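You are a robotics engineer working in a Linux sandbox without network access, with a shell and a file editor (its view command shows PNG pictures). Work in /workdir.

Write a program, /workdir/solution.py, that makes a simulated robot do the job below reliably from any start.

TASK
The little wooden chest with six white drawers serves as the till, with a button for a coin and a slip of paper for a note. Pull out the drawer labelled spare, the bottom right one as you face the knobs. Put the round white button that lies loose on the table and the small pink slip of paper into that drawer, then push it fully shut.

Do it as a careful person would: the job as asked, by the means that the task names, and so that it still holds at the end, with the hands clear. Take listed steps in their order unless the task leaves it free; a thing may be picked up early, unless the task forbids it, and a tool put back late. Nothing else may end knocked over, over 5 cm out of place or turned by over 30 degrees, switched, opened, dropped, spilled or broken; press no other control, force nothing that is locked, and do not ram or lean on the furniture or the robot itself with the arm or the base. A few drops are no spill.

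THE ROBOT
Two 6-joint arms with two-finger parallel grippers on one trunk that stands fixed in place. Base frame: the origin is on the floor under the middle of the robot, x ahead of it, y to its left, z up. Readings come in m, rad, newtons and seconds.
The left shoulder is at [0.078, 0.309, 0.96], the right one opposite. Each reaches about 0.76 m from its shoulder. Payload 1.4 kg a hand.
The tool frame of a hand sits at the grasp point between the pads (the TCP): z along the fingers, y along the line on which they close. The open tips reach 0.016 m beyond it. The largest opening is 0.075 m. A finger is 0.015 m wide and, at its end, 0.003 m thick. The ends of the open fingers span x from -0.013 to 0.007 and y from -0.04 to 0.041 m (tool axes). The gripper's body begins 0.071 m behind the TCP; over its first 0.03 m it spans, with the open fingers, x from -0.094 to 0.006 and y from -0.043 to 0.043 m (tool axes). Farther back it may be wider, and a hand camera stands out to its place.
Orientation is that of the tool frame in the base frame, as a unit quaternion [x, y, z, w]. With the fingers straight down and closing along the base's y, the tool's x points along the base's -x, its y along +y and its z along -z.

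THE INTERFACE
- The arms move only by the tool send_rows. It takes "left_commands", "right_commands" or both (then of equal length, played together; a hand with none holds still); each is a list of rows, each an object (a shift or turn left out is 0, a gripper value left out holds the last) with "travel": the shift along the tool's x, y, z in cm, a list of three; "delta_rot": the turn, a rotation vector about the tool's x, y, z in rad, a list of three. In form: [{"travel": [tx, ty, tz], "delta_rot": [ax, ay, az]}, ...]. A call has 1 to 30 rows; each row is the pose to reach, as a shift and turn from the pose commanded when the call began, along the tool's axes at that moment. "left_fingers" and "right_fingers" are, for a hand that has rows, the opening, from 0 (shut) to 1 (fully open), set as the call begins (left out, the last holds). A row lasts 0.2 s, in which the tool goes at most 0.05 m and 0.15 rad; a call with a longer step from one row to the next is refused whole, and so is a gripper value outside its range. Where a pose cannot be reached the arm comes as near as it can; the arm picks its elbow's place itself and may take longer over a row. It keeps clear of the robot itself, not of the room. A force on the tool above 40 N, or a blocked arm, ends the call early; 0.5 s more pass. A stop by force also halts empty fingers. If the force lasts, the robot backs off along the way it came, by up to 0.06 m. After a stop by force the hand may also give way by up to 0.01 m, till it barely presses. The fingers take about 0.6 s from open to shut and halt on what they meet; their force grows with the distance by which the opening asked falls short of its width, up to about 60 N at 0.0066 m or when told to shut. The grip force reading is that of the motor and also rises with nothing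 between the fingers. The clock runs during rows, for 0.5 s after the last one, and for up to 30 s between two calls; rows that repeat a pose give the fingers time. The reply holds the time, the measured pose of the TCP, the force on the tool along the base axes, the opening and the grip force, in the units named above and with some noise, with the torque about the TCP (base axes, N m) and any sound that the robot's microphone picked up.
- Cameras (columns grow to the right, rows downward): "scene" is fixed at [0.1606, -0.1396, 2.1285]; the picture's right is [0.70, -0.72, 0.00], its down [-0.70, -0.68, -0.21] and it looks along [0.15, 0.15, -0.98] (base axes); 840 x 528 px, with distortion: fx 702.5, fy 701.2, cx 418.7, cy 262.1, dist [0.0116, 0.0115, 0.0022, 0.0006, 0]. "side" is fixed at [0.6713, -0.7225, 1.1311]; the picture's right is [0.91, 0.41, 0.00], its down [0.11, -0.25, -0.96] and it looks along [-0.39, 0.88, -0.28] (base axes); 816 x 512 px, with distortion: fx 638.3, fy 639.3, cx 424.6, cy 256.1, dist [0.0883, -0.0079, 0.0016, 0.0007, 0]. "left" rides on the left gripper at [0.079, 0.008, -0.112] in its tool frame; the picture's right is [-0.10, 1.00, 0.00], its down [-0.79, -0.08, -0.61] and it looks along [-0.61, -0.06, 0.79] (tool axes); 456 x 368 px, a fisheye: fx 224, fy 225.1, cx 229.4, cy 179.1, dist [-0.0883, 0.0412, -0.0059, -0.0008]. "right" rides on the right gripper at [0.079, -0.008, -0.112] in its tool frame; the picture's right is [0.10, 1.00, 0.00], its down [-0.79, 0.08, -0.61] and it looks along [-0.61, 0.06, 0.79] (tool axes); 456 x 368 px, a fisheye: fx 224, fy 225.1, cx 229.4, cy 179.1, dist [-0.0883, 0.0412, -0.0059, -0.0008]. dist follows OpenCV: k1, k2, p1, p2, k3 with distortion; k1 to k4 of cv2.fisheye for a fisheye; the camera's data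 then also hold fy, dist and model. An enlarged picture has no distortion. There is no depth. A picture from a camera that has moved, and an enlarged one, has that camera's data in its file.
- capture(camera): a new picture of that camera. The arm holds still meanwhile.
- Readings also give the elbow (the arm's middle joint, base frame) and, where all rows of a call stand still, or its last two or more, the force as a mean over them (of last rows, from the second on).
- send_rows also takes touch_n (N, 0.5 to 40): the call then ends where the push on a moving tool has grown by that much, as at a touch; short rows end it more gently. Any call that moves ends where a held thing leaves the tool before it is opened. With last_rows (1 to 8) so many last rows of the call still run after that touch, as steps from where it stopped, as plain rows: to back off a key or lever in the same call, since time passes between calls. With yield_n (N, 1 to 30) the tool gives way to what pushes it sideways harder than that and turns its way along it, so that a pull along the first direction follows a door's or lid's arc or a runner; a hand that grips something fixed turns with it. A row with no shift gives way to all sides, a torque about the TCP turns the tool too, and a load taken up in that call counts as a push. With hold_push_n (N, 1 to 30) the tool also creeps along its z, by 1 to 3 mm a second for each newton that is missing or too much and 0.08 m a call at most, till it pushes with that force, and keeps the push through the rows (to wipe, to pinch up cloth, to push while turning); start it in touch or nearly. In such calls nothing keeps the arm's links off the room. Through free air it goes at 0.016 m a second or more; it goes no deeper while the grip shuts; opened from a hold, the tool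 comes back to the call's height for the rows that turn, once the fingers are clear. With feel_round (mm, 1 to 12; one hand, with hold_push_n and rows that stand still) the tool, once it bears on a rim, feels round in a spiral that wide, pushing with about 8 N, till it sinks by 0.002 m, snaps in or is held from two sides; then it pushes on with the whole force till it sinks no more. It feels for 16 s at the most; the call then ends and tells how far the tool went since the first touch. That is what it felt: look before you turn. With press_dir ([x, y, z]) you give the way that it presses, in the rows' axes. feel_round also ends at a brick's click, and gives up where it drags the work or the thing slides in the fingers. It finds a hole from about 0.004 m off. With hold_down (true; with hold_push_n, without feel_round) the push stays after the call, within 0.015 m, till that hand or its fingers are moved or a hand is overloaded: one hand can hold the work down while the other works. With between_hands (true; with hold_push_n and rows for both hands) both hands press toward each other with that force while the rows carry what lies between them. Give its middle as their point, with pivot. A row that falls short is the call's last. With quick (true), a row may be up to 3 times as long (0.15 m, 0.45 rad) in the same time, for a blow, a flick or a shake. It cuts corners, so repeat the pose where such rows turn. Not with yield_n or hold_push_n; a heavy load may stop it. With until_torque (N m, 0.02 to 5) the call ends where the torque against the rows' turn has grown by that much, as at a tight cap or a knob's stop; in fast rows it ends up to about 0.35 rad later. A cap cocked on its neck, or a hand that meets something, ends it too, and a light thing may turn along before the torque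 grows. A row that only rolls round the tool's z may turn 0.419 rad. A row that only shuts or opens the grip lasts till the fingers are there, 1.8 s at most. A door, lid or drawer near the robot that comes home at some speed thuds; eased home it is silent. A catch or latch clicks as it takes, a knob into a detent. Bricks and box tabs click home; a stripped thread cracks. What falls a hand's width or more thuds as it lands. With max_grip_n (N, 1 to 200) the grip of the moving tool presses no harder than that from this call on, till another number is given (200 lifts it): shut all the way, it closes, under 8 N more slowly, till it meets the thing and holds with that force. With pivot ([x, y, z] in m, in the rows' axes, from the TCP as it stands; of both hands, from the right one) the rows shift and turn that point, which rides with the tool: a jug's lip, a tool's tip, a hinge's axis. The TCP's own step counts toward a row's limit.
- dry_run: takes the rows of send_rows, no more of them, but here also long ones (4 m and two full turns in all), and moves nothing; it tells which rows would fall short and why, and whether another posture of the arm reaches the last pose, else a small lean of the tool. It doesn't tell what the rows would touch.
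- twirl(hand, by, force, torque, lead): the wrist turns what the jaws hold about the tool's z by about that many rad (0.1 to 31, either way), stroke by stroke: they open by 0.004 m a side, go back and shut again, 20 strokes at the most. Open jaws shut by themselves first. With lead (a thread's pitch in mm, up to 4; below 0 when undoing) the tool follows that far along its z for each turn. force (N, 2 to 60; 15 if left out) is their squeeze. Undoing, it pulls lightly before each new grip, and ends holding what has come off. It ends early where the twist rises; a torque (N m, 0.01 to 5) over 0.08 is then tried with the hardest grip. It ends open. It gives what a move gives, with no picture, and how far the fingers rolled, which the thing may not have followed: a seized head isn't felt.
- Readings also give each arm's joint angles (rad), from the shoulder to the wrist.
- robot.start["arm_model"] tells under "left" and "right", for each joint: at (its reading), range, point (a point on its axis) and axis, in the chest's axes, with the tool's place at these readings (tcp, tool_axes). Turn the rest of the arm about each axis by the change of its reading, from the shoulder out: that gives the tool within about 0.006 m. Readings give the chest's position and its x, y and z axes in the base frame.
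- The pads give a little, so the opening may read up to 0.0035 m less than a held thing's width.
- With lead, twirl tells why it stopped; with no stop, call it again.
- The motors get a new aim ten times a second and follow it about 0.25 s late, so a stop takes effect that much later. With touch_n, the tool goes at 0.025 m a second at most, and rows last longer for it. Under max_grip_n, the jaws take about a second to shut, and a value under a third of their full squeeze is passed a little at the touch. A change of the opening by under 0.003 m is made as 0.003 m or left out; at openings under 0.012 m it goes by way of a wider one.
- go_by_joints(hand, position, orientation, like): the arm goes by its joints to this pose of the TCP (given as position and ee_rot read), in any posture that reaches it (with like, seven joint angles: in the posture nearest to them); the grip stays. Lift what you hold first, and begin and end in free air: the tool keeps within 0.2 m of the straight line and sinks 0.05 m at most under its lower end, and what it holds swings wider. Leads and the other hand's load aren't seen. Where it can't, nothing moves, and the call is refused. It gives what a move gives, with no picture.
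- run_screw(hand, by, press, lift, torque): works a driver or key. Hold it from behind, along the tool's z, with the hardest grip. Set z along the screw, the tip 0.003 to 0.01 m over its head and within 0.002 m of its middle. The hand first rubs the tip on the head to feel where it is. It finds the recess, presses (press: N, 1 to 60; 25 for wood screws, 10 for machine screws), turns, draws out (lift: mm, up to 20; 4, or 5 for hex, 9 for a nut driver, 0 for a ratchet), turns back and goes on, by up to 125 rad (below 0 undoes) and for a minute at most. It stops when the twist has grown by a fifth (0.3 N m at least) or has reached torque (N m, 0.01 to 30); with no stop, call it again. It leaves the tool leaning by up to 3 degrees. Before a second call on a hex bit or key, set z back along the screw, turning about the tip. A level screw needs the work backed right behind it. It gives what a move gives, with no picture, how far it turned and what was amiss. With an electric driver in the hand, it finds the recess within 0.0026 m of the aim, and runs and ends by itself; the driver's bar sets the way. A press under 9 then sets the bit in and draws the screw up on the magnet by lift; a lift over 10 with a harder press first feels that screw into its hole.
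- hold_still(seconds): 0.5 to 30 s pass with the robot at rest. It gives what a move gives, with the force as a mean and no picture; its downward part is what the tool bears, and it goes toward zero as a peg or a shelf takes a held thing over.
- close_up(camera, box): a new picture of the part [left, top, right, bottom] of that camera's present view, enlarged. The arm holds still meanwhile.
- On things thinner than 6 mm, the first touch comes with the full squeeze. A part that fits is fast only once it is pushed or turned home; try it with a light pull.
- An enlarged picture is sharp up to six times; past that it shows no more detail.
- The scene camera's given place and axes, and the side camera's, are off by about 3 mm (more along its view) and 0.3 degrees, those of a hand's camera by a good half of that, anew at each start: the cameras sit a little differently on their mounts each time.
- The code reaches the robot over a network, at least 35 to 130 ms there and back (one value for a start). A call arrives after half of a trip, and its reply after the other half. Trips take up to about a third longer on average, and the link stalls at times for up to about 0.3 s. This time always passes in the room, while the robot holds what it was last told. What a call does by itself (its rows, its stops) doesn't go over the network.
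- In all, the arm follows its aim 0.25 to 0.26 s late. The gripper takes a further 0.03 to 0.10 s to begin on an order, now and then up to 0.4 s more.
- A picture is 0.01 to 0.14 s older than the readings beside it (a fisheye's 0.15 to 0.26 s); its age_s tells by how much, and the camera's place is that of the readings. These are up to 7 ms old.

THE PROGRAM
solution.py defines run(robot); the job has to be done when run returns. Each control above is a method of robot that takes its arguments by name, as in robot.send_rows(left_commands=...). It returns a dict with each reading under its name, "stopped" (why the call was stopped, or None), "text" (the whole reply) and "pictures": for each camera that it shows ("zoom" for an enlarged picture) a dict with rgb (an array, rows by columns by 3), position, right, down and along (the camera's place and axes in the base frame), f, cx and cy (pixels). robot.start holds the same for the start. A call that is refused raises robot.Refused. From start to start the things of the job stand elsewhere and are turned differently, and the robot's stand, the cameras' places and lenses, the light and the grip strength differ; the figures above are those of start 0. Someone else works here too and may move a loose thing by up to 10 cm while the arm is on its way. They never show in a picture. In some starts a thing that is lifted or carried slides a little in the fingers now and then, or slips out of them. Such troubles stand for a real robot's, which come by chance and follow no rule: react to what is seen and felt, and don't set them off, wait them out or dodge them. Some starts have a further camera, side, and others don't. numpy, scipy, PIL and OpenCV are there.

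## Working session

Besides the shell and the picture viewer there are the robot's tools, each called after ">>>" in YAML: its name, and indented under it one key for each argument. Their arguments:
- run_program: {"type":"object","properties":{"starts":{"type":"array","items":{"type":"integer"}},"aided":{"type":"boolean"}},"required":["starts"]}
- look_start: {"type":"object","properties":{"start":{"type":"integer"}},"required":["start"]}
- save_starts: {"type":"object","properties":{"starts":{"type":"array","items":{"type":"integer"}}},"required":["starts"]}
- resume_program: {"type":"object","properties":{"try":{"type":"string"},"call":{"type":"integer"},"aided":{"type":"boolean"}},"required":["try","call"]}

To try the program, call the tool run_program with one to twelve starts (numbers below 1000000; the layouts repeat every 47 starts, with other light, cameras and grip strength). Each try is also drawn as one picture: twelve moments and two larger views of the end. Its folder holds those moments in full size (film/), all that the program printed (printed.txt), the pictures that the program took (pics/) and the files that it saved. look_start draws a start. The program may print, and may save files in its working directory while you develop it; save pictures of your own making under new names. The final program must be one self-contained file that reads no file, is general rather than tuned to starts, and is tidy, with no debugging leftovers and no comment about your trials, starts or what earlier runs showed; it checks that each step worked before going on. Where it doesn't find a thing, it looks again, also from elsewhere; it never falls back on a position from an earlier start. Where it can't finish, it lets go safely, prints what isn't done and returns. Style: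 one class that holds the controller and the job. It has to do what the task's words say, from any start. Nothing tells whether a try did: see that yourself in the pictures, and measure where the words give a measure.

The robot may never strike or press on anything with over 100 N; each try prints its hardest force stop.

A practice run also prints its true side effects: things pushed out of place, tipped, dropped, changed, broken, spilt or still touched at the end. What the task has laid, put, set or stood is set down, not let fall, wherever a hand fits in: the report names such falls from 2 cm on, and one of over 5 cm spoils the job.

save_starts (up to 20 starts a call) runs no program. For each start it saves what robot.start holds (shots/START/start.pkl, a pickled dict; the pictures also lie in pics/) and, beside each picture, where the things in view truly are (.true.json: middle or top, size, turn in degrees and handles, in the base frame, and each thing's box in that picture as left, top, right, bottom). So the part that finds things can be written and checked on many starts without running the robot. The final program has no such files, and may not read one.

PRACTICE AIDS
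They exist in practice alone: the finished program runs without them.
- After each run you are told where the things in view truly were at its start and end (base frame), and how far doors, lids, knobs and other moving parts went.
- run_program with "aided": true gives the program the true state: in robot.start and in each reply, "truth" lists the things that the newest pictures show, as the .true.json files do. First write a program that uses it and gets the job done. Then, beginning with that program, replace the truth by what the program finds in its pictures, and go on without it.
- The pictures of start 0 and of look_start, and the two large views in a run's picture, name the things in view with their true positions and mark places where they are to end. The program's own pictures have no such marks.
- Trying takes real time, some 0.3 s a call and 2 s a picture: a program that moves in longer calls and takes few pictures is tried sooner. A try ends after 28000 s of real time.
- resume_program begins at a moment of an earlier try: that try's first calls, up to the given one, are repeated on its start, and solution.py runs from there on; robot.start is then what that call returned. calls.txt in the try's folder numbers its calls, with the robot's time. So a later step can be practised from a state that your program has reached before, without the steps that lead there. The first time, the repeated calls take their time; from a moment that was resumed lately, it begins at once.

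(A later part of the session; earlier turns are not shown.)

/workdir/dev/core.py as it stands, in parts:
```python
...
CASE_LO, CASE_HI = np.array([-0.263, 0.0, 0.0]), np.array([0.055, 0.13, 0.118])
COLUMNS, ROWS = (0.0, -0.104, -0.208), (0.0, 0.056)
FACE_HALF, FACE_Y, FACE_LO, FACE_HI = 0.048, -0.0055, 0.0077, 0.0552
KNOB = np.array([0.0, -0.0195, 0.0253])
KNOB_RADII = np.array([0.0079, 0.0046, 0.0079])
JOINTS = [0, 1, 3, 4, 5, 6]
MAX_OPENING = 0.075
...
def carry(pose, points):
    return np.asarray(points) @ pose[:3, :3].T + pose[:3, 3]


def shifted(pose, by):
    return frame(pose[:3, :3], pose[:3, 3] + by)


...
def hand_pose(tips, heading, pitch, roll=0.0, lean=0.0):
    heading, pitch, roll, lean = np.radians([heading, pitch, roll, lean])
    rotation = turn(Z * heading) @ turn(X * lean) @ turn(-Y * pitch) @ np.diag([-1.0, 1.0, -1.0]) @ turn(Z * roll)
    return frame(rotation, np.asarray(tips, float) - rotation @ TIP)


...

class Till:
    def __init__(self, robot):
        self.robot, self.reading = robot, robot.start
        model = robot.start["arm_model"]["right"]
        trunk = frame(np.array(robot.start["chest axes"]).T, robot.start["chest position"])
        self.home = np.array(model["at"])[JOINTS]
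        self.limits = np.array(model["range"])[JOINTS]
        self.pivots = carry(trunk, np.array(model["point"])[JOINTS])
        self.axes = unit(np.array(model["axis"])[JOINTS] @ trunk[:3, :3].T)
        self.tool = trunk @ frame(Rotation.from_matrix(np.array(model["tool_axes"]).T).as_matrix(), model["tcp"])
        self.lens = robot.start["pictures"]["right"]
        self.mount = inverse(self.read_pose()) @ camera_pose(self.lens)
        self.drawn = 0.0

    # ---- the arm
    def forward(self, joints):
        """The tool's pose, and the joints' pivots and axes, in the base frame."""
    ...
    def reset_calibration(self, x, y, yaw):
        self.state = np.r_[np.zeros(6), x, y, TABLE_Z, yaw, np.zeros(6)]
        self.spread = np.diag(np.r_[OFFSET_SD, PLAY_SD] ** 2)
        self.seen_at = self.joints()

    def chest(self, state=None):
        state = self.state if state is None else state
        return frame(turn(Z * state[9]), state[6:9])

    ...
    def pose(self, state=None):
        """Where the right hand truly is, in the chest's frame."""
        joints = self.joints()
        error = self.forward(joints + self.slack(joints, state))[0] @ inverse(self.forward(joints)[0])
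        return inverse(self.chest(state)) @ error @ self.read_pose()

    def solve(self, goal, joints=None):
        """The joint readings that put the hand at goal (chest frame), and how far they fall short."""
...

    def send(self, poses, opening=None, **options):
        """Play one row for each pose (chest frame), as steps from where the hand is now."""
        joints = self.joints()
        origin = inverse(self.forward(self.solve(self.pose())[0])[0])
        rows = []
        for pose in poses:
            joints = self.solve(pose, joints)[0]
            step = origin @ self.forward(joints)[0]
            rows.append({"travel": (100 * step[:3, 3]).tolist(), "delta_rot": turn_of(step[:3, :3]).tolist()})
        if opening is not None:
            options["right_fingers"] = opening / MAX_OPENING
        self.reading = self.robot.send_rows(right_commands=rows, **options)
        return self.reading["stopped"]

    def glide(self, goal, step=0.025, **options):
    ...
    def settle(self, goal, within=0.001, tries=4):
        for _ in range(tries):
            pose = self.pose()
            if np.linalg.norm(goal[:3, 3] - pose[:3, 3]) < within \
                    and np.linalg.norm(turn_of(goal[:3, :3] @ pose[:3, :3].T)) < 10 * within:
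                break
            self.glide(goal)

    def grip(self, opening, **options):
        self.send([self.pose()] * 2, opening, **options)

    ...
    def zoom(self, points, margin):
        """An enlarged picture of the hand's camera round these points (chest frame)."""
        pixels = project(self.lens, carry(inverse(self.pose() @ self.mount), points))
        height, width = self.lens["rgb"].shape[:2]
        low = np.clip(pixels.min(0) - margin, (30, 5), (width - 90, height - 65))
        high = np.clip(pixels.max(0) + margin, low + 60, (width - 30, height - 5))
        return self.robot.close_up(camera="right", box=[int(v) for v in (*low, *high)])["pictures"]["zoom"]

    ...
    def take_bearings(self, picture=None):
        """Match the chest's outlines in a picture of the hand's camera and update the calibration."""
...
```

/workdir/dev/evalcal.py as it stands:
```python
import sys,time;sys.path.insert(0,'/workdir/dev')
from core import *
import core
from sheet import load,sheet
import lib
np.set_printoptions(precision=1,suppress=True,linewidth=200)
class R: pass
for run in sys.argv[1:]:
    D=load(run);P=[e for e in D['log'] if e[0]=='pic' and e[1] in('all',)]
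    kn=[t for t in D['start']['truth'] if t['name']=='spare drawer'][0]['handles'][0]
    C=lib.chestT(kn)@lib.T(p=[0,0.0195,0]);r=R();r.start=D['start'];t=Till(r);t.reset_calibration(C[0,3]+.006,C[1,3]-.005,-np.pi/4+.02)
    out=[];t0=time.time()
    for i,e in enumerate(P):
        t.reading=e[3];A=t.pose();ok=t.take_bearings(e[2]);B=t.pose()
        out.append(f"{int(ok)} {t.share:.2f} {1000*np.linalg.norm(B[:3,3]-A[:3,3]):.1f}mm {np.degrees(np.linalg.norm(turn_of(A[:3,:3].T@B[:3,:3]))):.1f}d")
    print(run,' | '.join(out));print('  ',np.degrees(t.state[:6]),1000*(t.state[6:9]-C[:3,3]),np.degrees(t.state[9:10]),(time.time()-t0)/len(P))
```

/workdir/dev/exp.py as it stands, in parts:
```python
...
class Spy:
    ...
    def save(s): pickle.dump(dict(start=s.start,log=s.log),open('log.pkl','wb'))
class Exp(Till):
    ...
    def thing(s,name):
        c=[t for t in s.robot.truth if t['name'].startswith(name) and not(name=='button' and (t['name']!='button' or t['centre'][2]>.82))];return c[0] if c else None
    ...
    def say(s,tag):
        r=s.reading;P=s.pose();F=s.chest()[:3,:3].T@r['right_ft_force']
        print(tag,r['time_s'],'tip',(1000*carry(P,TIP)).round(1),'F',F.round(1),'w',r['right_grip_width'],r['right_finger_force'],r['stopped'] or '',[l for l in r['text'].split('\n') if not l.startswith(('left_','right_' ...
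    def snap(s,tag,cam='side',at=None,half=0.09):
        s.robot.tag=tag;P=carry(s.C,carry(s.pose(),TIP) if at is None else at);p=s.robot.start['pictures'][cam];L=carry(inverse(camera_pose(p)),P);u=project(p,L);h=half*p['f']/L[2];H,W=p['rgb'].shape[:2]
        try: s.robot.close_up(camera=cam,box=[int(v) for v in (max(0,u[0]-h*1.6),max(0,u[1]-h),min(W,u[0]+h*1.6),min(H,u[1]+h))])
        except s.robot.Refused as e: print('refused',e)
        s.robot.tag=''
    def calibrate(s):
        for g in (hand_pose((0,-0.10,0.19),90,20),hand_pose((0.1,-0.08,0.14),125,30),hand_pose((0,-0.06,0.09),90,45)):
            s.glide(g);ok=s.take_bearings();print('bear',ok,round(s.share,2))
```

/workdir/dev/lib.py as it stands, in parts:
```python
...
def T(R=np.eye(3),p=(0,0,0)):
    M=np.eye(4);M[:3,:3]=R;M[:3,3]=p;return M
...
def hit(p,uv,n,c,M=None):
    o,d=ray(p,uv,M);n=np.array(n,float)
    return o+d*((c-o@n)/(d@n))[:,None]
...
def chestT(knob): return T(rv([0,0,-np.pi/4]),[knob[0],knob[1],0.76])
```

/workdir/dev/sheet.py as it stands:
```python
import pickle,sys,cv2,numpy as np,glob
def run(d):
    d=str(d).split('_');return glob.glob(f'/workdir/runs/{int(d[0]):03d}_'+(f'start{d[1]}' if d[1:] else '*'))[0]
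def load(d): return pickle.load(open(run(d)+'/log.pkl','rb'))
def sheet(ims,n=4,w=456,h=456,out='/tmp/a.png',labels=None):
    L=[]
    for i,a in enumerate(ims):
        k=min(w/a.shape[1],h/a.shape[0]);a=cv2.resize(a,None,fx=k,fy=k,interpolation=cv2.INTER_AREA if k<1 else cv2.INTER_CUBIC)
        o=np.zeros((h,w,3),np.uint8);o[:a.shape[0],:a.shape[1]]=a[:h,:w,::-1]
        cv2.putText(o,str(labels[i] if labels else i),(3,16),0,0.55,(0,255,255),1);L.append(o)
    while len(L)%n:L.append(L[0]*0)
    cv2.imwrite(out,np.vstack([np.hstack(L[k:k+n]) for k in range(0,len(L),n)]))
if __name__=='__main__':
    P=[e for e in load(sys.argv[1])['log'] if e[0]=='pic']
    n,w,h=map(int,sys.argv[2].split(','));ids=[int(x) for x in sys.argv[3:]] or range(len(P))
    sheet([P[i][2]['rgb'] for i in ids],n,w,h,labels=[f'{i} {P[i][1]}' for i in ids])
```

View /tmp/a.png

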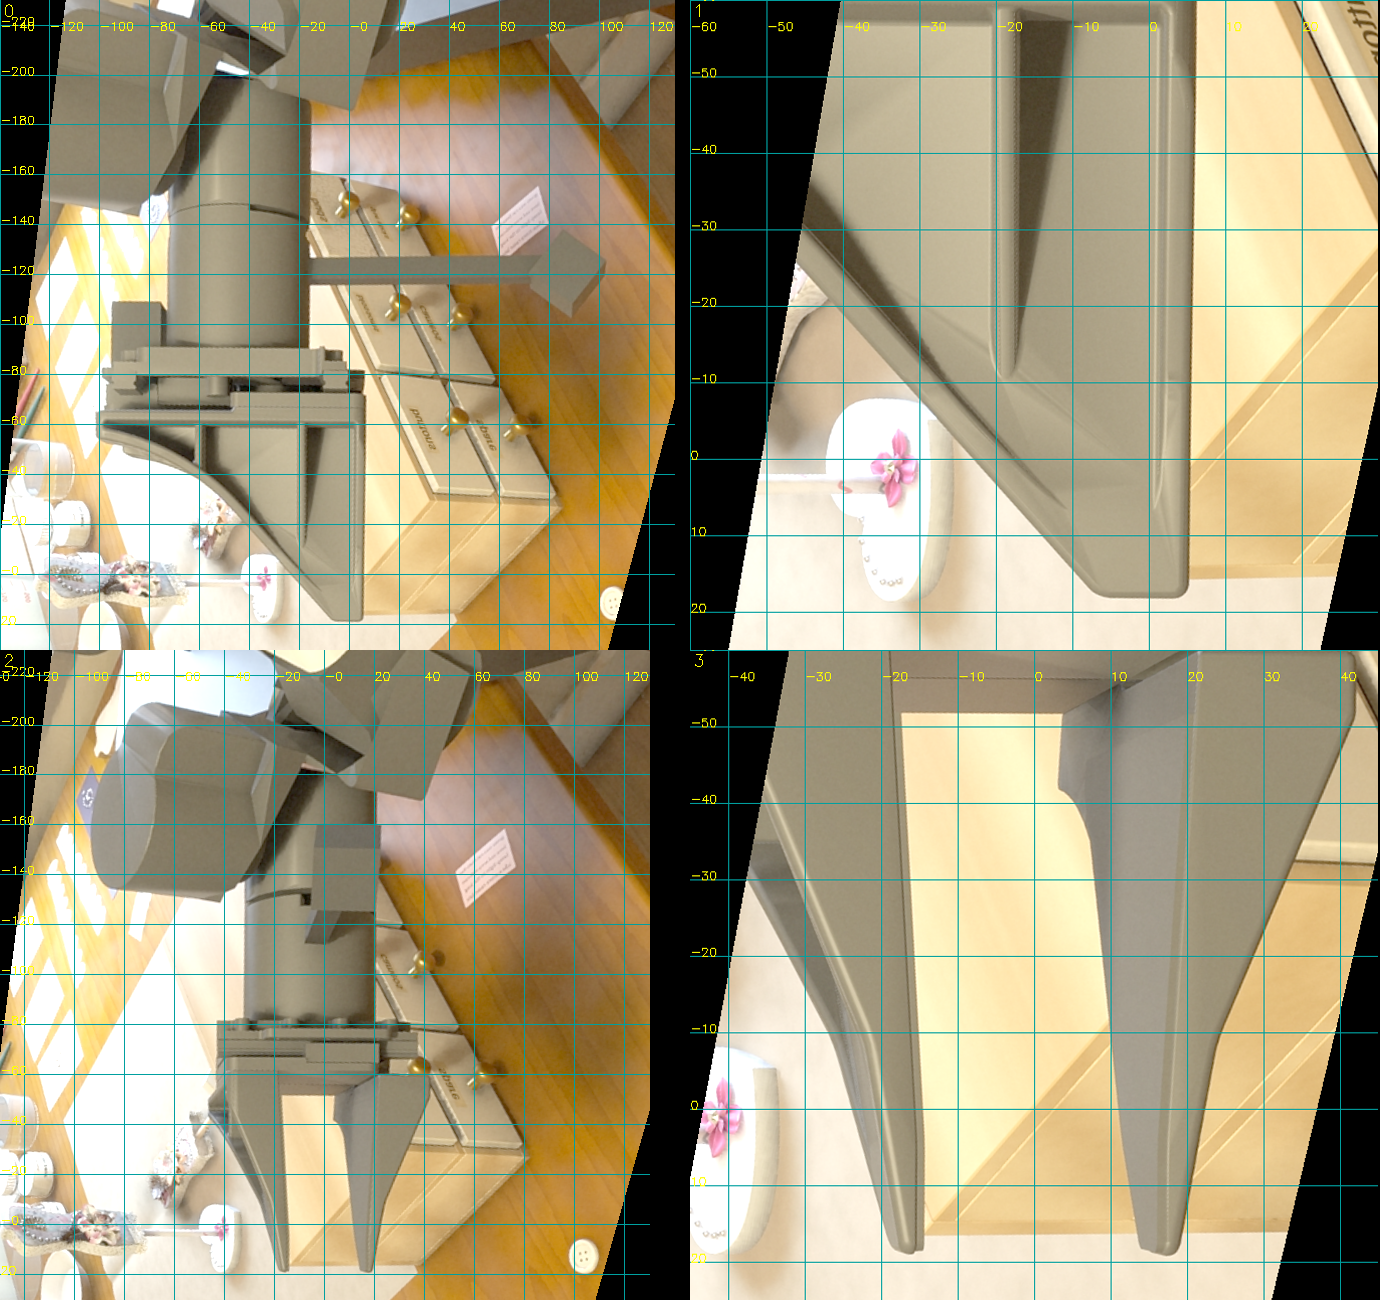

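```bash
cd /workdir
python3 - <<'E'
s=open('dev/core.py').read()
s=s.replace('''class Till:
''','''def hand_points(opening):
    """Points on the right hand's surface (tool axes); the first ten are the fingertips."""
    tips, rest = [], []
    depths = (0.016, 0.008, 0.0, -0.01, -0.02, -0.03, -0.04, -0.05, -0.06)
    backs = (-0.006, -0.014, -0.02, -0.028, -0.037, -0.046, -0.058, -0.088, -0.097)
    for z, back in zip(depths, backs):
        thick = np.interp(-z, (-0.016, 0.01, 0.053), (0.003, 0.0085, 0.026))
        for side in (-1, 1):
            inner, outer = side * opening / 2, side * (opening / 2 + thick)
            layer = [(x, outer, z) for x in np.linspace(back, 0.006, 3 + int(-back / 0.012))]
            (tips if z == depths[0] else rest).extend(layer + [(back, inner, z), (0.006, inner, z)])
    for z, half in ((-0.06, max(0.03, opening / 2 + 0.027)), (-0.073, max(0.043, opening / 2 + 0.027)), (-0.092, 0.043)):
        rest += [(x, y, z) for x in np.linspace(-0.097, 0.006, 7) for y in np.linspace(-half, half, 6)]
    rest += [(-0.044 + 0.03 * np.cos(a), 0.03 * np.sin(a), z) for a in np.arange(8) * np.pi / 4 for z in (-0.12, -0.15, -0.18)]
    rest += [(x, -0.008, -0.116) for x in (0.0, 0.02, 0.04, 0.06)]
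    rest += [(x, y, z) for x, z in ((0.071, -0.119), (0.09, -0.103), (0.103, -0.122), (0.085, -0.138)) for y in (-0.021, 0.005)]
    return np.array(tips + rest)


def box_distance(points, low, high):
    """Least distance of any point from the box; below zero inside it."""
    outside = np.maximum(np.asarray(low) - points, points - np.asarray(high))
    return (np.linalg.norm(np.maximum(outside, 0), axis=1) + np.minimum(outside.max(1), 0)).min()


class Till:
''')
s=s.replace('''    def send(self, poses''','''    def obstacles(self, drawn):
        """The chest, its knobs and the spare drawer's walls as boxes."""
        boxes = [(CASE_LO + Y * FACE_Y, CASE_HI)]
        for x in COLUMNS:
            for z in ROWS:
                centre = KNOB + (x, -drawn if x == z == 0 else 0, z)
                boxes.append((centre - KNOB_RADII, centre + (KNOB_RADII[0], FACE_Y - KNOB[1], KNOB_RADII[2])))
        if drawn:
            boxes += [((-FACE_HALF, FACE_Y - drawn, 0), (FACE_HALF, -drawn, FACE_HI)),
                      ((-FACE_HALF, -drawn, 0), (-INNER_HALF, 0, WALL_TOP)), ((INNER_HALF, -drawn, 0), (FACE_HALF, 0, WALL_TOP))]
        return boxes

    def clearance(self, pose, opening, boxes):
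        """How far the hand at this pose stays from the boxes, the table and the robot's own beam."""
        points = carry(pose, hand_points(opening))
        table = box_distance(points[(points - pose[:3, 3]) @ pose[:3, 2] < -0.025], (-1, self.edge, -0.04), (1, 1, 0))
        beam = box_distance(carry(self.chest(), points), BEAM_LO, BEAM_HI) - 0.01
        return min(table, beam, *(box_distance(points, *box) for box in boxes))

    def reach(self, pose):
        """How far (rad) the joints stay from their ends at this pose; -1 where it is out of reach."""
        joints, short = self.solve(pose, self.home)
        _, pivots, _ = self.forward(joints)
        wrist = box_distance(pivots[3:], BEAM_LO, BEAM_HI)
        if short > 5e-4 or wrist < 0.065:
            return -1.0
        return min((joints - self.limits[:, 0]).min(), (self.limits[:, 1] - joints).min())

    def send(self, poses''')
s=s.replace("JOINTS = [","INNER_HALF, WALL_TOP, FLOOR_Z = 0.044, 0.05, 0.011\nBEAM_LO, BEAM_HI = (-0.08, -0.435, 0.80), (0.167, 0.435, 0.875)\nJOINTS = [")
s=s.replace("        self.drawn = 0.0\n","        self.drawn = 0.0\n        self.edge = -0.165\n")
open('dev/core.py','w').write(s)
E
cat > /tmp/t.py <<'E'
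import sys;sys.path.insert(0,'/workdir/dev')
from exp import *
class R: pass
ts=[]
for i in (0,1,10,12):
    r=R();r.start=pickle.load(open(f'shots/{i}/start.pkl','rb'));t=Till(r)
    kn={0:(.413,-.0165),1:(.413,.054),10:(.449,.019),12:(.378,.019)}[i]
    C=lib.chestT(kn)@lib.T(p=[0,0.0195,0]);t.reset_calibration(C[0,3],C[1,3],-np.pi/4);ts.append(t)
def both(Gs,w,boxes): return min(t.clearance(G,w,b) for t in ts for G,b in zip(Gs,boxes))*1000,np.degrees(min(t.reach(G) for t in ts for G in Gs))
print('knob')
for roll in (0,90,-90):
  for hd in (70,90,110):
    o=[]
    for pitch in (45,50,55,60,65,70):
        G=hand_pose(KNOB,hd,pitch,roll);G=shifted(G,G[:3,2]*.008);B=[[b for k,b in enumerate(ts[0].obstacles(d)) if k!=1] for d in(0,.085)]
        o.append('%d:%.0f/%.0f'%(pitch,*both([G,shifted(G,-Y*.085)],.03,B)))
    print(roll,hd,*o)
print('edge')
for x in (0.05,0.12,0.18,0.24):
  for roll in (90,-90):
   for hd in (60,75,90):
    print(x,roll,hd,*['%d:%.0f/%.0f'%(p,*both([hand_pose((x,-.17,0),hd,p,roll),hand_pose((x,-.19,0.005),hd,p,roll)],.02,[ts[0].obstacles(.085)]*2)) for p in (45,55,65,75,85)])
E
python3 /tmp/t.py
```

```text
knob
0 70 45:-11/29 50:-12/25 55:-9/21 60:-1/-57 65:-9/-57 70:-19/-57
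0 90 45:3/28 50:4/23 55:4/19 60:3/16 65:-7/-57 70:-10/-57
0 110 45:-5/30 50:-2/26 55:-2/22 60:-1/19 65:-9/16 70:-19/-57
90 70 45:-5/13 50:-9/14 55:-14/-57 60:-19/-57 65:-23/-57 70:-26/-57
90 90 45:-7/20 50:-12/17 55:-16/-57 60:-19/-57 65:-22/-57 70:-21/-57
90 110 45:-5/29 50:-5/26 55:-4/24 60:-4/22 65:-6/13 70:-7/-57
-90 70 45:-5/-57 50:-9/-57 55:-16/-57 60:-32/-57 65:-44/-57 70:-40/-57
-90 90 45:-4/-57 50:-4/-57 55:-11/-57 60:-24/-57 65:-32/-57 70:-35/-57
-90 110 45:-5/4 50:-5/5 55:-4/-57 60:-3/-57 65:-2/-57 70:-1/-57
edge
0.05 90 60 45:-26/-57 55:-40/-57 65:-39/-57 75:-46/-57 85:-22/-57
0.05 90 75 45:-33/-57 55:-46/-57 65:-45/-57 75:-32/-57 85:-22/-57
0.05 90 90 45:-37/6 55:-42/-57 65:-42/-57 75:-20/-57 85:-5/-57
0.05 -90 60 45:-24/-57 55:-44/-57 65:-45/-57 75:-46/-57 85:-22/-57
0.05 -90 75 45:-24/-57 55:-42/-57 65:-45/-57 75:-46/-57 85:-23/-57
0.05 -90 90 45:-21/-57 55:-35/-57 65:-43/-57 75:-46/-57 85:-26/-57
0.12 90 60 45:23/4 55:4/-57 65:-9/-57 75:-14/-57 85:-13/-57
0.12 90 75 45:16/9 55:3/-57 65:-6/-57 75:-5/-57 85:7/-57
0.12 90 90 45:13/17 55:4/14 65:-2/-57 75:-1/-57 85:8/-57
0.12 -90 60 45:2/-57 55:-18/-57 65:-32/-57 75:-29/-57 85:-22/-57
0.12 -90 75 45:7/-57 55:-17/-57 65:-29/-57 75:-27/-57 85:-22/-57
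0.12 -90 90 45:15/-57 55:-3/-57 65:-13/-57 75:-21/-57 85:-13/-57
0.18 90 60 45:44/13 55:44/-57 65:33/-57 75:26/-57 85:27/-57
0.18 90 75 45:49/20 55:46/15 65:37/-57 75:34/-57 85:36/-57
0.18 90 90 45:50/30 55:46/26 65:40/23 75:41/-57 85:41/-57
0.18 -90 60 45:30/11 55:24/-57 65:11/-57 75:4/-57 85:4/-57
0.18 -90 75 45:40/8 55:26/-57 65:14/-57 75:7/-57 85:8/-57
0.18 -90 90 45:50/-57 55:39/-57 65:30/-57 75:22/-57 85:23/-57
0.24 90 60 45:44/24 55:44/19 65:43/-57 75:43/-57 85:42/-57
0.24 90 75 45:49/33 55:49/28 65:49/16 75:49/-57 85:49/-57
0.24 90 90 45:50/44 55:51/38 65:51/29 75:52/15 85:52/-57
0.24 -90 60 45:30/18 55:27/-57 65:24/-57 75:20/-57 85:19/-57
0.24 -90 75 45:40/0 55:39/2 65:39/-57 75:39/-57 85:38/-57
0.24 -90 90 45:50/-57 55:51/-57 65:51/-57 75:52/-57 85:52/-57
```

```bash
cd /workdir; cat > /tmp/t2.py <<'E'
import sys;sys.path.insert(0,'/workdir/dev')
from lib import *
np.set_printoptions(precision=3,suppress=True)
for i,uv in ((17,[(165,262),(178,303),(582,165)]),(18,[(868-840,322),(890-840,372),(1448-840,97)]),(13,[(979-840,1318-1056),(991-840,1358-1056),(1463-840,1210-1056)]),(0,None)):
    if uv is None: continue
    p=pickle.load(open(f'shots/{i}/start.pkl','rb'))['pictures']['scene'];print(hit(p,uv,[1,0,0],.165))
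E
python3 /tmp/t2.py; python3 - <<'E'
s=open('/tmp/t.py').read()
s=s[:s.index("print('knob')")]
open('/workdir/dev/lay.py','w').write(s)
s+='''
res=[]
for hd in (90,100,110,120,130,140):
  for pitch in (45,50,55,60,65,70):
    for roll in range(-90,91,15):
        G=hand_pose(KNOB,hd,pitch,roll);G=shifted(G,G[:3,2]*.008);B=[[b for k,b in enumerate(ts[0].obstacles(d)) if k not in(0,1)]+[(CASE_LO+(0,-.0055,.04),CASE_HI)] for d in(0,0)]
        c0=ts[0].clearance(G,.028,B[0]);face=box_distance(carry(G,hand_points(.028)),CASE_LO+Y*FACE_Y,CASE_HI)
        if c0<.006 or face<0: continue
        c,m=both([G,shifted(G,-Y*.085)],.028,[B[0],[]])
        res.append((round(c),round(c0*1000),round(face*1000,1),round(m),hd,pitch,roll))
for r in sorted([r for r in res if r[3]>5],reverse=True)[:25]:print(r)
'''
open('/tmp/t.py','w').write(s)
E
python3 /tmp/t.py
```

```text
[[ 0.165 -0.432  0.894]
 [ 0.165 -0.43   0.8  ]
 [ 0.165  0.426  0.868]]
[[ 0.165 -0.42   0.879]
 [ 0.165 -0.427  0.797]
 [ 0.165  0.435  0.856]]
[[ 0.165 -0.431  0.87 ]
 [ 0.165 -0.434  0.795]
 [ 0.165  0.428  0.854]]
(6, 6, np.float64(4.0), 23, 90, 50, 0)
(6, 6, np.float64(4.0), 19, 90, 55, 0)
```

```bash
cd /workdir; cp dev/lay.py /tmp/t.py; cat >> /tmp/t.py <<'E'
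for hd,pitch,roll in [(90,55,0),(110,60,90),(110,55,90),(120,60,90),(130,60,90),(110,55,60),(120,55,60),(120,55,45),(120,55,30),(120,55,0),(130,55,0),(120,60,-30),(120,60,-60)]:
    G=hand_pose(KNOB,hd,pitch,roll);G=shifted(G,G[:3,2]*.008);P=carry(G,hand_points(.028));B=ts[0].obstacles(0)
    G2=shifted(G,-Y*.085)
    print(hd,pitch,roll,'face %.0f upper %.0f table %.0f'%(1e3*box_distance(P,*B[0]),1e3*box_distance(P,*B[2]),1e3*P[:,2].min()),'beam',[round(1e3*box_distance(carry(t.chest()@G2,hand_points(.028)),BEAM_LO,BEAM_HI)) for t in ts],'wrist',[round(1e3*box_distance(t.forward(t.solve(G2)[0])[1][3:],BEAM_LO,BEAM_HI)) for t in ts],np.degrees(ts[3].solve(G2)[0]).round(), 'cam',carry(G,[.087,-.008,-.121]).round(3))
E
python3 /tmp/t.py
```

```text
90 55 0 face 4 upper 6 table 15 beam [63, 63, 99, 28] wrist [104, 107, 126, 92] [ 45.  21. 156. -52.  90.   0.] cam [ 0.008 -0.175  0.028]
110 60 90 face -3 upper 11 table 7 beam [41, 41, 77, 6] wrist [119, 116, 151, 85] [ 24.  38. 153. -63.  55.  66.] cam [-0.042 -0.158  0.083]
110 55 90 face -3 upper 7 table 7 beam [42, 42, 78, 7] wrist [134, 130, 164, 101] [ 25.  32. 151. -51.  58.  64.] cam [-0.044 -0.153  0.093]
120 60 90 face -2 upper 10 table 7 beam [55, 55, 91, 20] wrist [154, 147, 185, 116] [ 21.  37. 146. -48.  46.  56.] cam [-0.017 -0.163  0.083]
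130 60 90 face -2 upper 9 table 7 beam [73, 73, 109, 38] wrist [194, 182, 223, 152] [ 20.  37. 137. -31.  38.  43.] cam [ 0.008 -0.164  0.083]
110 55 60 face -1 upper 2 table 6 beam [46, 46, 82, 11] wrist [142, 139, 171, 112] [ 28.  27. 150. -46.  60.  36.] cam [-0.021 -0.17   0.058]
120 55 60 face -0 upper 2 table 6 beam [63, 63, 99, 28] wrist [171, 165, 200, 136] [ 25.  28. 144. -35.  51.  26.] cam [ 0.006 -0.172  0.058]
120 55 45 face -0 upper -3 table 7 beam [74, 74, 110, 39] wrist [169, 164, 198, 136] [ 27.  26. 144. -35.  53.  13.] cam [ 0.024 -0.172  0.044]
120 55 30 face -2 upper -2 table 9 beam [92, 92, 128, 58] wrist [165, 160, 193, 134] [ 29.  25. 146. -35.  54.  -1.] cam [ 0.044 -0.169  0.034]
120 55 0 face -3 upper 5 table 15 beam [122, 122, 158, 87] wrist [150, 147, 177, 123] [ 33.  22. 149. -38.  56. -28.] cam [ 0.085 -0.15   0.028]
130 55 0 face -5 upper 4 table 15 beam [136, 136, 172, 101] wrist [177, 169, 204, 144] [ 30.  23. 144. -26.  48. -40.] cam [ 0.106 -0.134  0.028]
120 60 -30 face -4 upper -3 table 9 beam [90, 90, 126, 56] wrist [114, 111, 141, 89] [ 34.  26. 156. -55.  55. -53.] cam [ 0.117 -0.122  0.028]
120 60 -60 face -4 upper 6 table 6 beam [63, 63, 99, 28] wrist [92, 89, 118, 68] [ 36.  30. 160. -64.  57. -82.] cam [ 0.134 -0.092  0.058]
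```

```bash
cd /workdir; sed -i 's/BEAM_LO, BEAM_HI = .*/BEAM_LO, BEAM_HI = (-0.08, -0.435, 0.795), (0.167, 0.435, 0.87)/' dev/core.py; cat >> dev/exp.py <<'E'
    def pull(s,v=True):
        G=hand_pose(KNOB,125,62,90);G=shifted(G,G[:3,2]*.007)
        pre=shifted(G,-G[:3,2]*.035)
        s.glide(shifted(pre,Z*.04),opening=.03);s.glide(pre);ok=s.take_bearings()
        s.settle(pre);ok=s.take_bearings()
        if v: s.say(f'pre {ok} {s.share:.2f}')
        s.glide(G,.006);s.settle(G)
        if v: s.say('at');s.snap('at');s.robot.tag='at';s.zoom([KNOB],35)
        s.grip(0,max_grip_n=25)
        if v: s.say('grip');s.snap('grip');s.robot.tag='grip';s.zoom([KNOB],35)
        P=s.pose()
        if v:
            for k in range(1,5):
                s.glide(shifted(P,-Y*.022*k),.008);s.say('pull');print(s.thing('spare')['now'])
        else: s.glide(shifted(P,-Y*.088),.008)
        s.grip(.03);s.drawn=.088
        s.glide(shifted(s.pose(),-G[:3,2]*.025),.008)
        s.glide(shifted(s.pose(),Z*.08))
E
cat > solution.py <<'E'
import sys;sys.path.insert(0,'/workdir/dev')
from exp import *
def run(robot):
    s=Exp(robot)
    try:
        s.calibrate();s.pull();s.snap('open','scene',[0,-.04,.03]);print(s.thing('spare')['now'])
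        s.drawn=s.thing('spare')['now']
        G=hand_pose((0.02,-0.02,0.16),100,15);s.glide(G,opening=.075);print(s.take_bearings(),s.share)
        s.robot.tag='in';s.zoom([(x,y,.03) for x in(-.05,.05) for y in(0,-.1)],10)
        s.robot.tag='edge';s.zoom([(x,y,0) for x in(-.15,.2) for y in(0,-.18)],10)
    finally: s.robot.save()
E
```

```text
(no output)
```

>>> run_program:
  starts: [6]
  aided: true

```text
start 6: the program ran to its end; ended at 33 s after 32 calls; force stops 0; side effects: none; picture: runs/008_start6/film.png
truly, at the start (base frame, m): spare drawer middle [0.459, 0.03, 0.782], slid to 0.0 (shut 0.0, open 0.095); button middle [0.521, -0.098, 0.762], turned -22.0 degrees; pink offcut of collage paper middle [0.276, 0.035, 0.761], its own corners [[0.276, 0.006, 0.76], [0.301, 0.05, 0.76], [0.275, 0.065, 0.76], [0.25, 0.021, 0.76]], 100% lying open; brown offcut of collage paper middle [0.283, 0.544, 0.761], its own corners [[0.263, 0.523, 0.76], [0.311, 0.537, 0.76], [0.302, 0.566, 0.76], [0.255, 0.552, 0.76]], 100% lying open; papered torso middle [0.171, 0.517, 0.766], turned -45.0 degrees; pearl flourish middle [0.23, 0.611, 0.762], turned -45.0 degrees; buds drawer middle [0.312, 0.177, 0.838], slid to 0.0 (shut 0.0, open 0.095); white torso middle [0.118, 0.57, 0.766], turned -45.0 degrees; pearl flourish middle [0.201, 0.64, 0.762], turned -45.0 degrees; blossoms drawer middle [0.386, 0.103, 0.838], slid to 0.0 (shut 0.0, open 0.095); buttons drawer middle [0.459, 0.03, 0.838], slid to 0.0 (shut 0.0, open 0.095); peach-rose dress form middle [0.504, 0.361, 0.779], turned -38.0 degrees; flourish card middle [0.187, 0.654, 0.76], turned -45.0 degrees; glue sticks drawer middle [0.312, 0.177, 0.782], slid to 0.0 (shut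 0.0, open 0.095); rhinestone flourish middle [0.172, 0.669, 0.762], turned -45.0 degrees; pearl-trimmed dress form middle [0.581, 0.314, 0.872], turned -57.0 degrees
truly, at the end (base frame, m): spare drawer middle [0.401, -0.03, 0.782], slid to 0.0852 (shut 0.0, open 0.095); button middle [0.521, -0.098, 0.762], turned -22.0 degrees; inside of the spare drawer top [0.403, -0.028, 0.77], turned -45.0 degrees; pink offcut of collage paper middle [0.276, 0.035, 0.761], its own corners [[0.276, 0.006, 0.76], [0.301, 0.05, 0.76], [0.275, 0.065, 0.76], [0.25, 0.021, 0.76]], 100% lying open; buttons drawer middle [0.461, 0.031, 0.838], slid to 0.0 (shut 0.0, open 0.095); blossoms drawer middle [0.387, 0.104, 0.838], slid to 0.0001 (shut 0.0, open 0.095); trim chest middle [0.4, 0.118, 0.819], turned -45.0 degrees; cameos drawer middle [0.387, 0.104, 0.782], slid to 0.0 (shut 0.0, open 0.095); buds drawer middle [0.313, 0.177, 0.838], slid to 0.0002 (shut 0.0, open 0.095); brown offcut of collage paper middle [0.283, 0.544, 0.761], its own corners [[0.263, 0.523, 0.76], [0.311, 0.537, 0.76], [0.302, 0.566, 0.76], [0.255, 0.552, 0.76]], 100% lying open; white paper rose middle [0.627, 0.018, 0.772], turned -180.0 degrees; papered torso middle [0.171, 0.517, 0.766], turned -45.0 degrees; glue sticks drawer middle [0.313, 0.177, 0.782], slid to 0.0 (shut 0.0, open 0.095); white paper rose middle [0.66, -0.016, 0.772], turned -82.0 degrees; pearl flourish middle [0.23, 0.611, 0.762], turned -45.0 degrees; green rose tray middle [0.661, 0.018, 0.767], turned -45.0 degrees
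truly, parts that move: spare drawer slides from 0 (shut) to 95 (open) mm: 0 at the start, 0 to 86.3 on the way, 85.2 at the end; buds drawer slides from 0 (shut) to 95 (open) mm: 0 at the start, 0 to 0.2 on the way, 0.2 at the end; blossoms drawer slides from 0 (shut) to 95 (open) mm: 0 at the start, 0 to 0.1 on the way, 0.1 at the end; buttons drawer slides from 0 (shut) to 95 (open) mm: 0 at the start, 0 to 0 on the way, 0 at the end; glue sticks drawer slides from 0 (shut) to 95 (open) mm: 0 at the start, 0 to 0 on the way, 0 at the end; cameos drawer slides from 0 (shut) to 95 (open) mm: 0 at the start, 0 to 0 on the way, 0 at the end
bear True 0.74
bear True 0.85
bear True 0.78
pre False 0.44 11.7 tip [ 14.3 -39.6  37.7] F [-4.5 -4.3  4.1] w 0.03 0.0  
at 17.7 tip [ -4.3 -14.6  21.3] F [ 2.  -2.3  0.6] w 0.03 0.0  
grip 19.7 tip [ -3.5 -11.4  23.5] F [ 0.9 -3.3  0.5] w 0.0143 21.3  
pull 21.0 tip [ -1.8 -23.3  23.6] F [1.9 3.6 0. ] w 0.0143 21.4  
0.0112
pull 22.7 tip [ -1.2 -53.8  23.3] F [3.2 4.8 0.4] w 0.0143 21.1  
0.0412
pull 23.9 tip [ -1.3 -78.6  23.3] F [ 0.8  3.6 -0.2] w 0.0143 21.1  
0.066
pull 25.1 tip [ -1.9 -99.   23.2] F [1.  3.1 0.5] w 0.0143 20.7  
0.0863
0.0852
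True 0.7100371747211895
```

```bash
cd /workdir; python3 dev/sheet.py 8 4,420,360 3 4 5 6 7 8 9 10 11 12; python3 - <<'E'
import sys;sys.path.insert(0,'dev')
from sheet import *
L=load(8)['log']
for e in L:
    if e[0]=='pic': print(e[1],[t['centre'] for t in e[4] if t['name']=='buttons drawer'],end='; ')
print([t for t in e[4] if 'inside' in t['name']])
E
```

```text
right [[0.459, 0.03, 0.838]]; right [[0.459, 0.03, 0.838]]; right [[0.459, 0.03, 0.838]]; right [[0.459, 0.03, 0.838]]; right [[0.459, 0.03, 0.838]]; at [[0.461, 0.031, 0.838]]; at [[0.461, 0.031, 0.838]]; grip [[0.461, 0.031, 0.838]]; grip [[0.461, 0.031, 0.838]]; open [[0.461, 0.031, 0.838]]; right [[0.461, 0.031, 0.838]]; in [[0.461, 0.031, 0.838]]; edge [[0.461, 0.031, 0.838]]; [{'name': 'inside of the spare drawer', 'top': [0.403, -0.028, 0.77], 'size': [0.086, 0.084], 'yaw': -45.0}]
```

View /tmp/a.png

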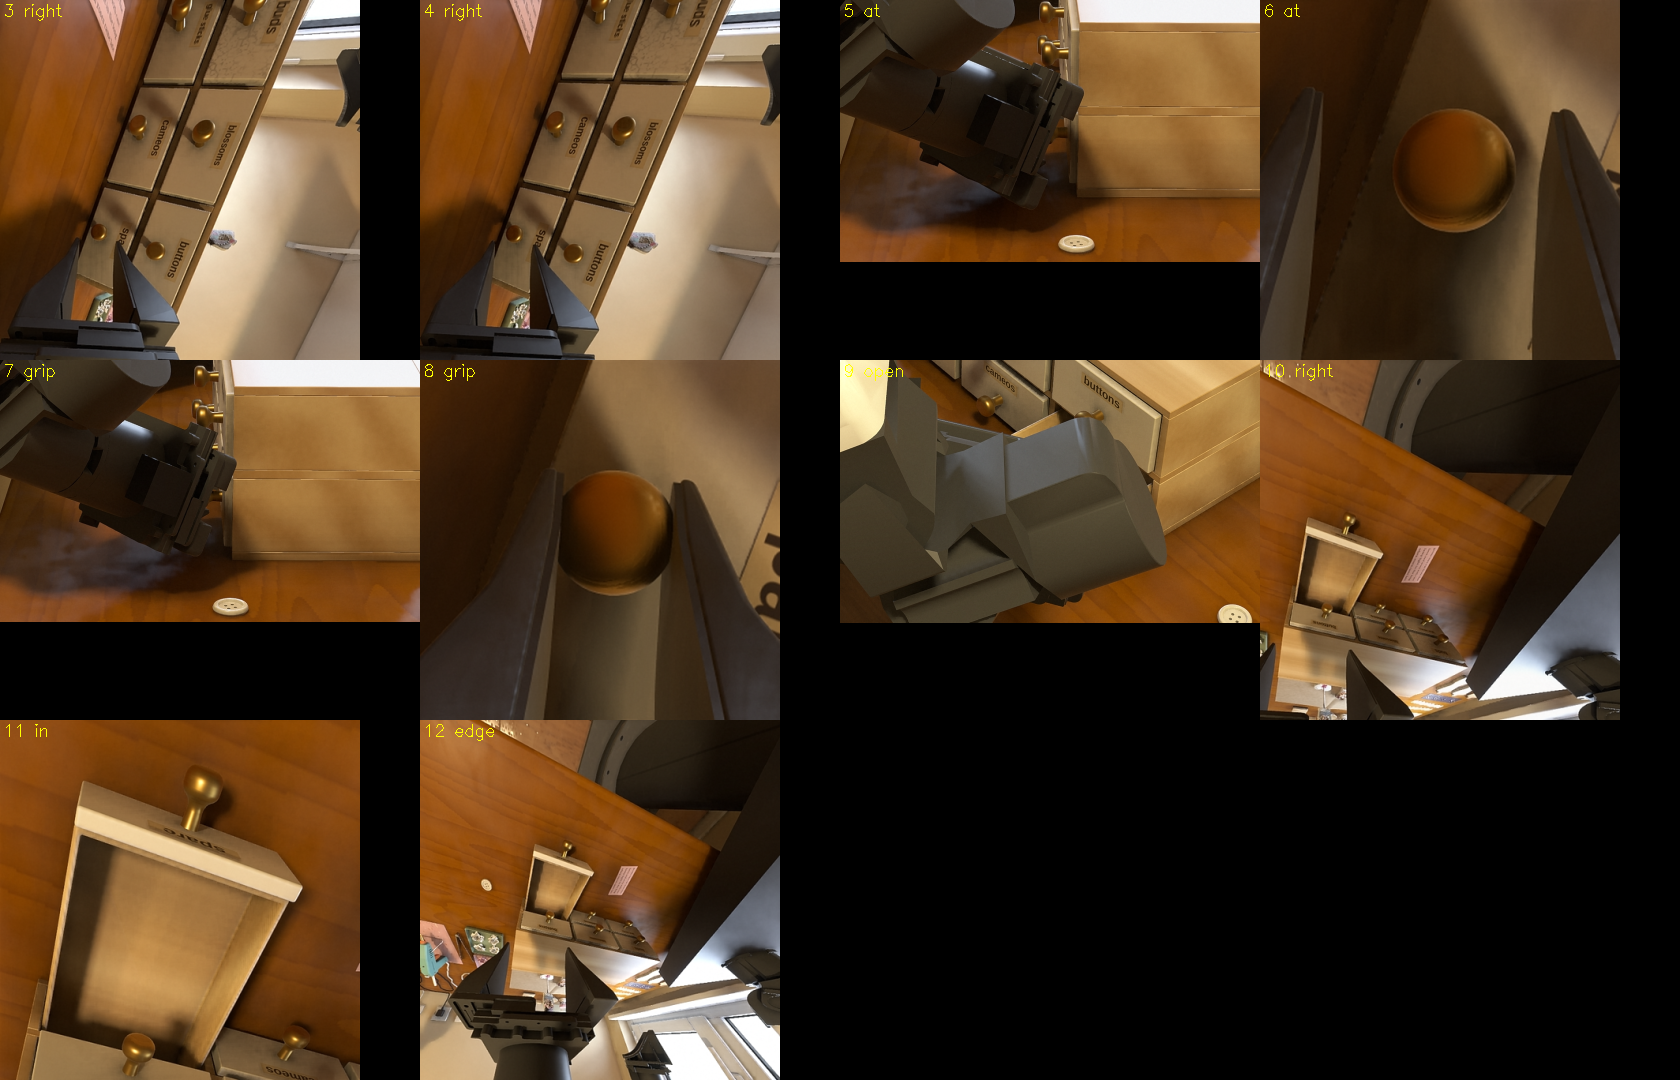

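```bash
cd /workdir
cat > dev/dbgtrack.py <<'E'
import sys;sys.path.insert(0,'/workdir/dev')
from exp import *
from sheet import *
class R: pass
ims=[];lab=[]
for a in sys.argv[1:]:
    run,ids=a.split(':');D=load(run);P=[e for e in D['log'] if e[0]=='pic'];r=R();r.start=D['start'];t=Till(r)
    for i in map(int,ids.split(',')):
        e=P[i];t.reading=e[3];t.__dict__.update(e[5]);t.debug=None;A=t.pose();ok=t.take_bearings(e[2]);B=t.pose()
        im=cv2.resize((255*(e[2]['rgb']/255.)**.7).astype(np.uint8),None,fx=2,fy=2)
        if t.debug:
          for q,g in zip(*t.debug): cv2.circle(im,tuple(int(v) for v in np.clip(2*q+1,-9,9999)),2,(0,255,0) if g else (255,0,255),-1)
        ims.append(im);lab.append(f'{run}:{i} {ok} {t.share:.2f} {1e3*np.linalg.norm(A[:3,3]-B[:3,3]):.1f}mm')
sheet(ims,min(3,len(ims)),560,560,labels=lab)
E
python3 dev/dbgtrack.py 8:0,2,4
```

```text
(no output)
```

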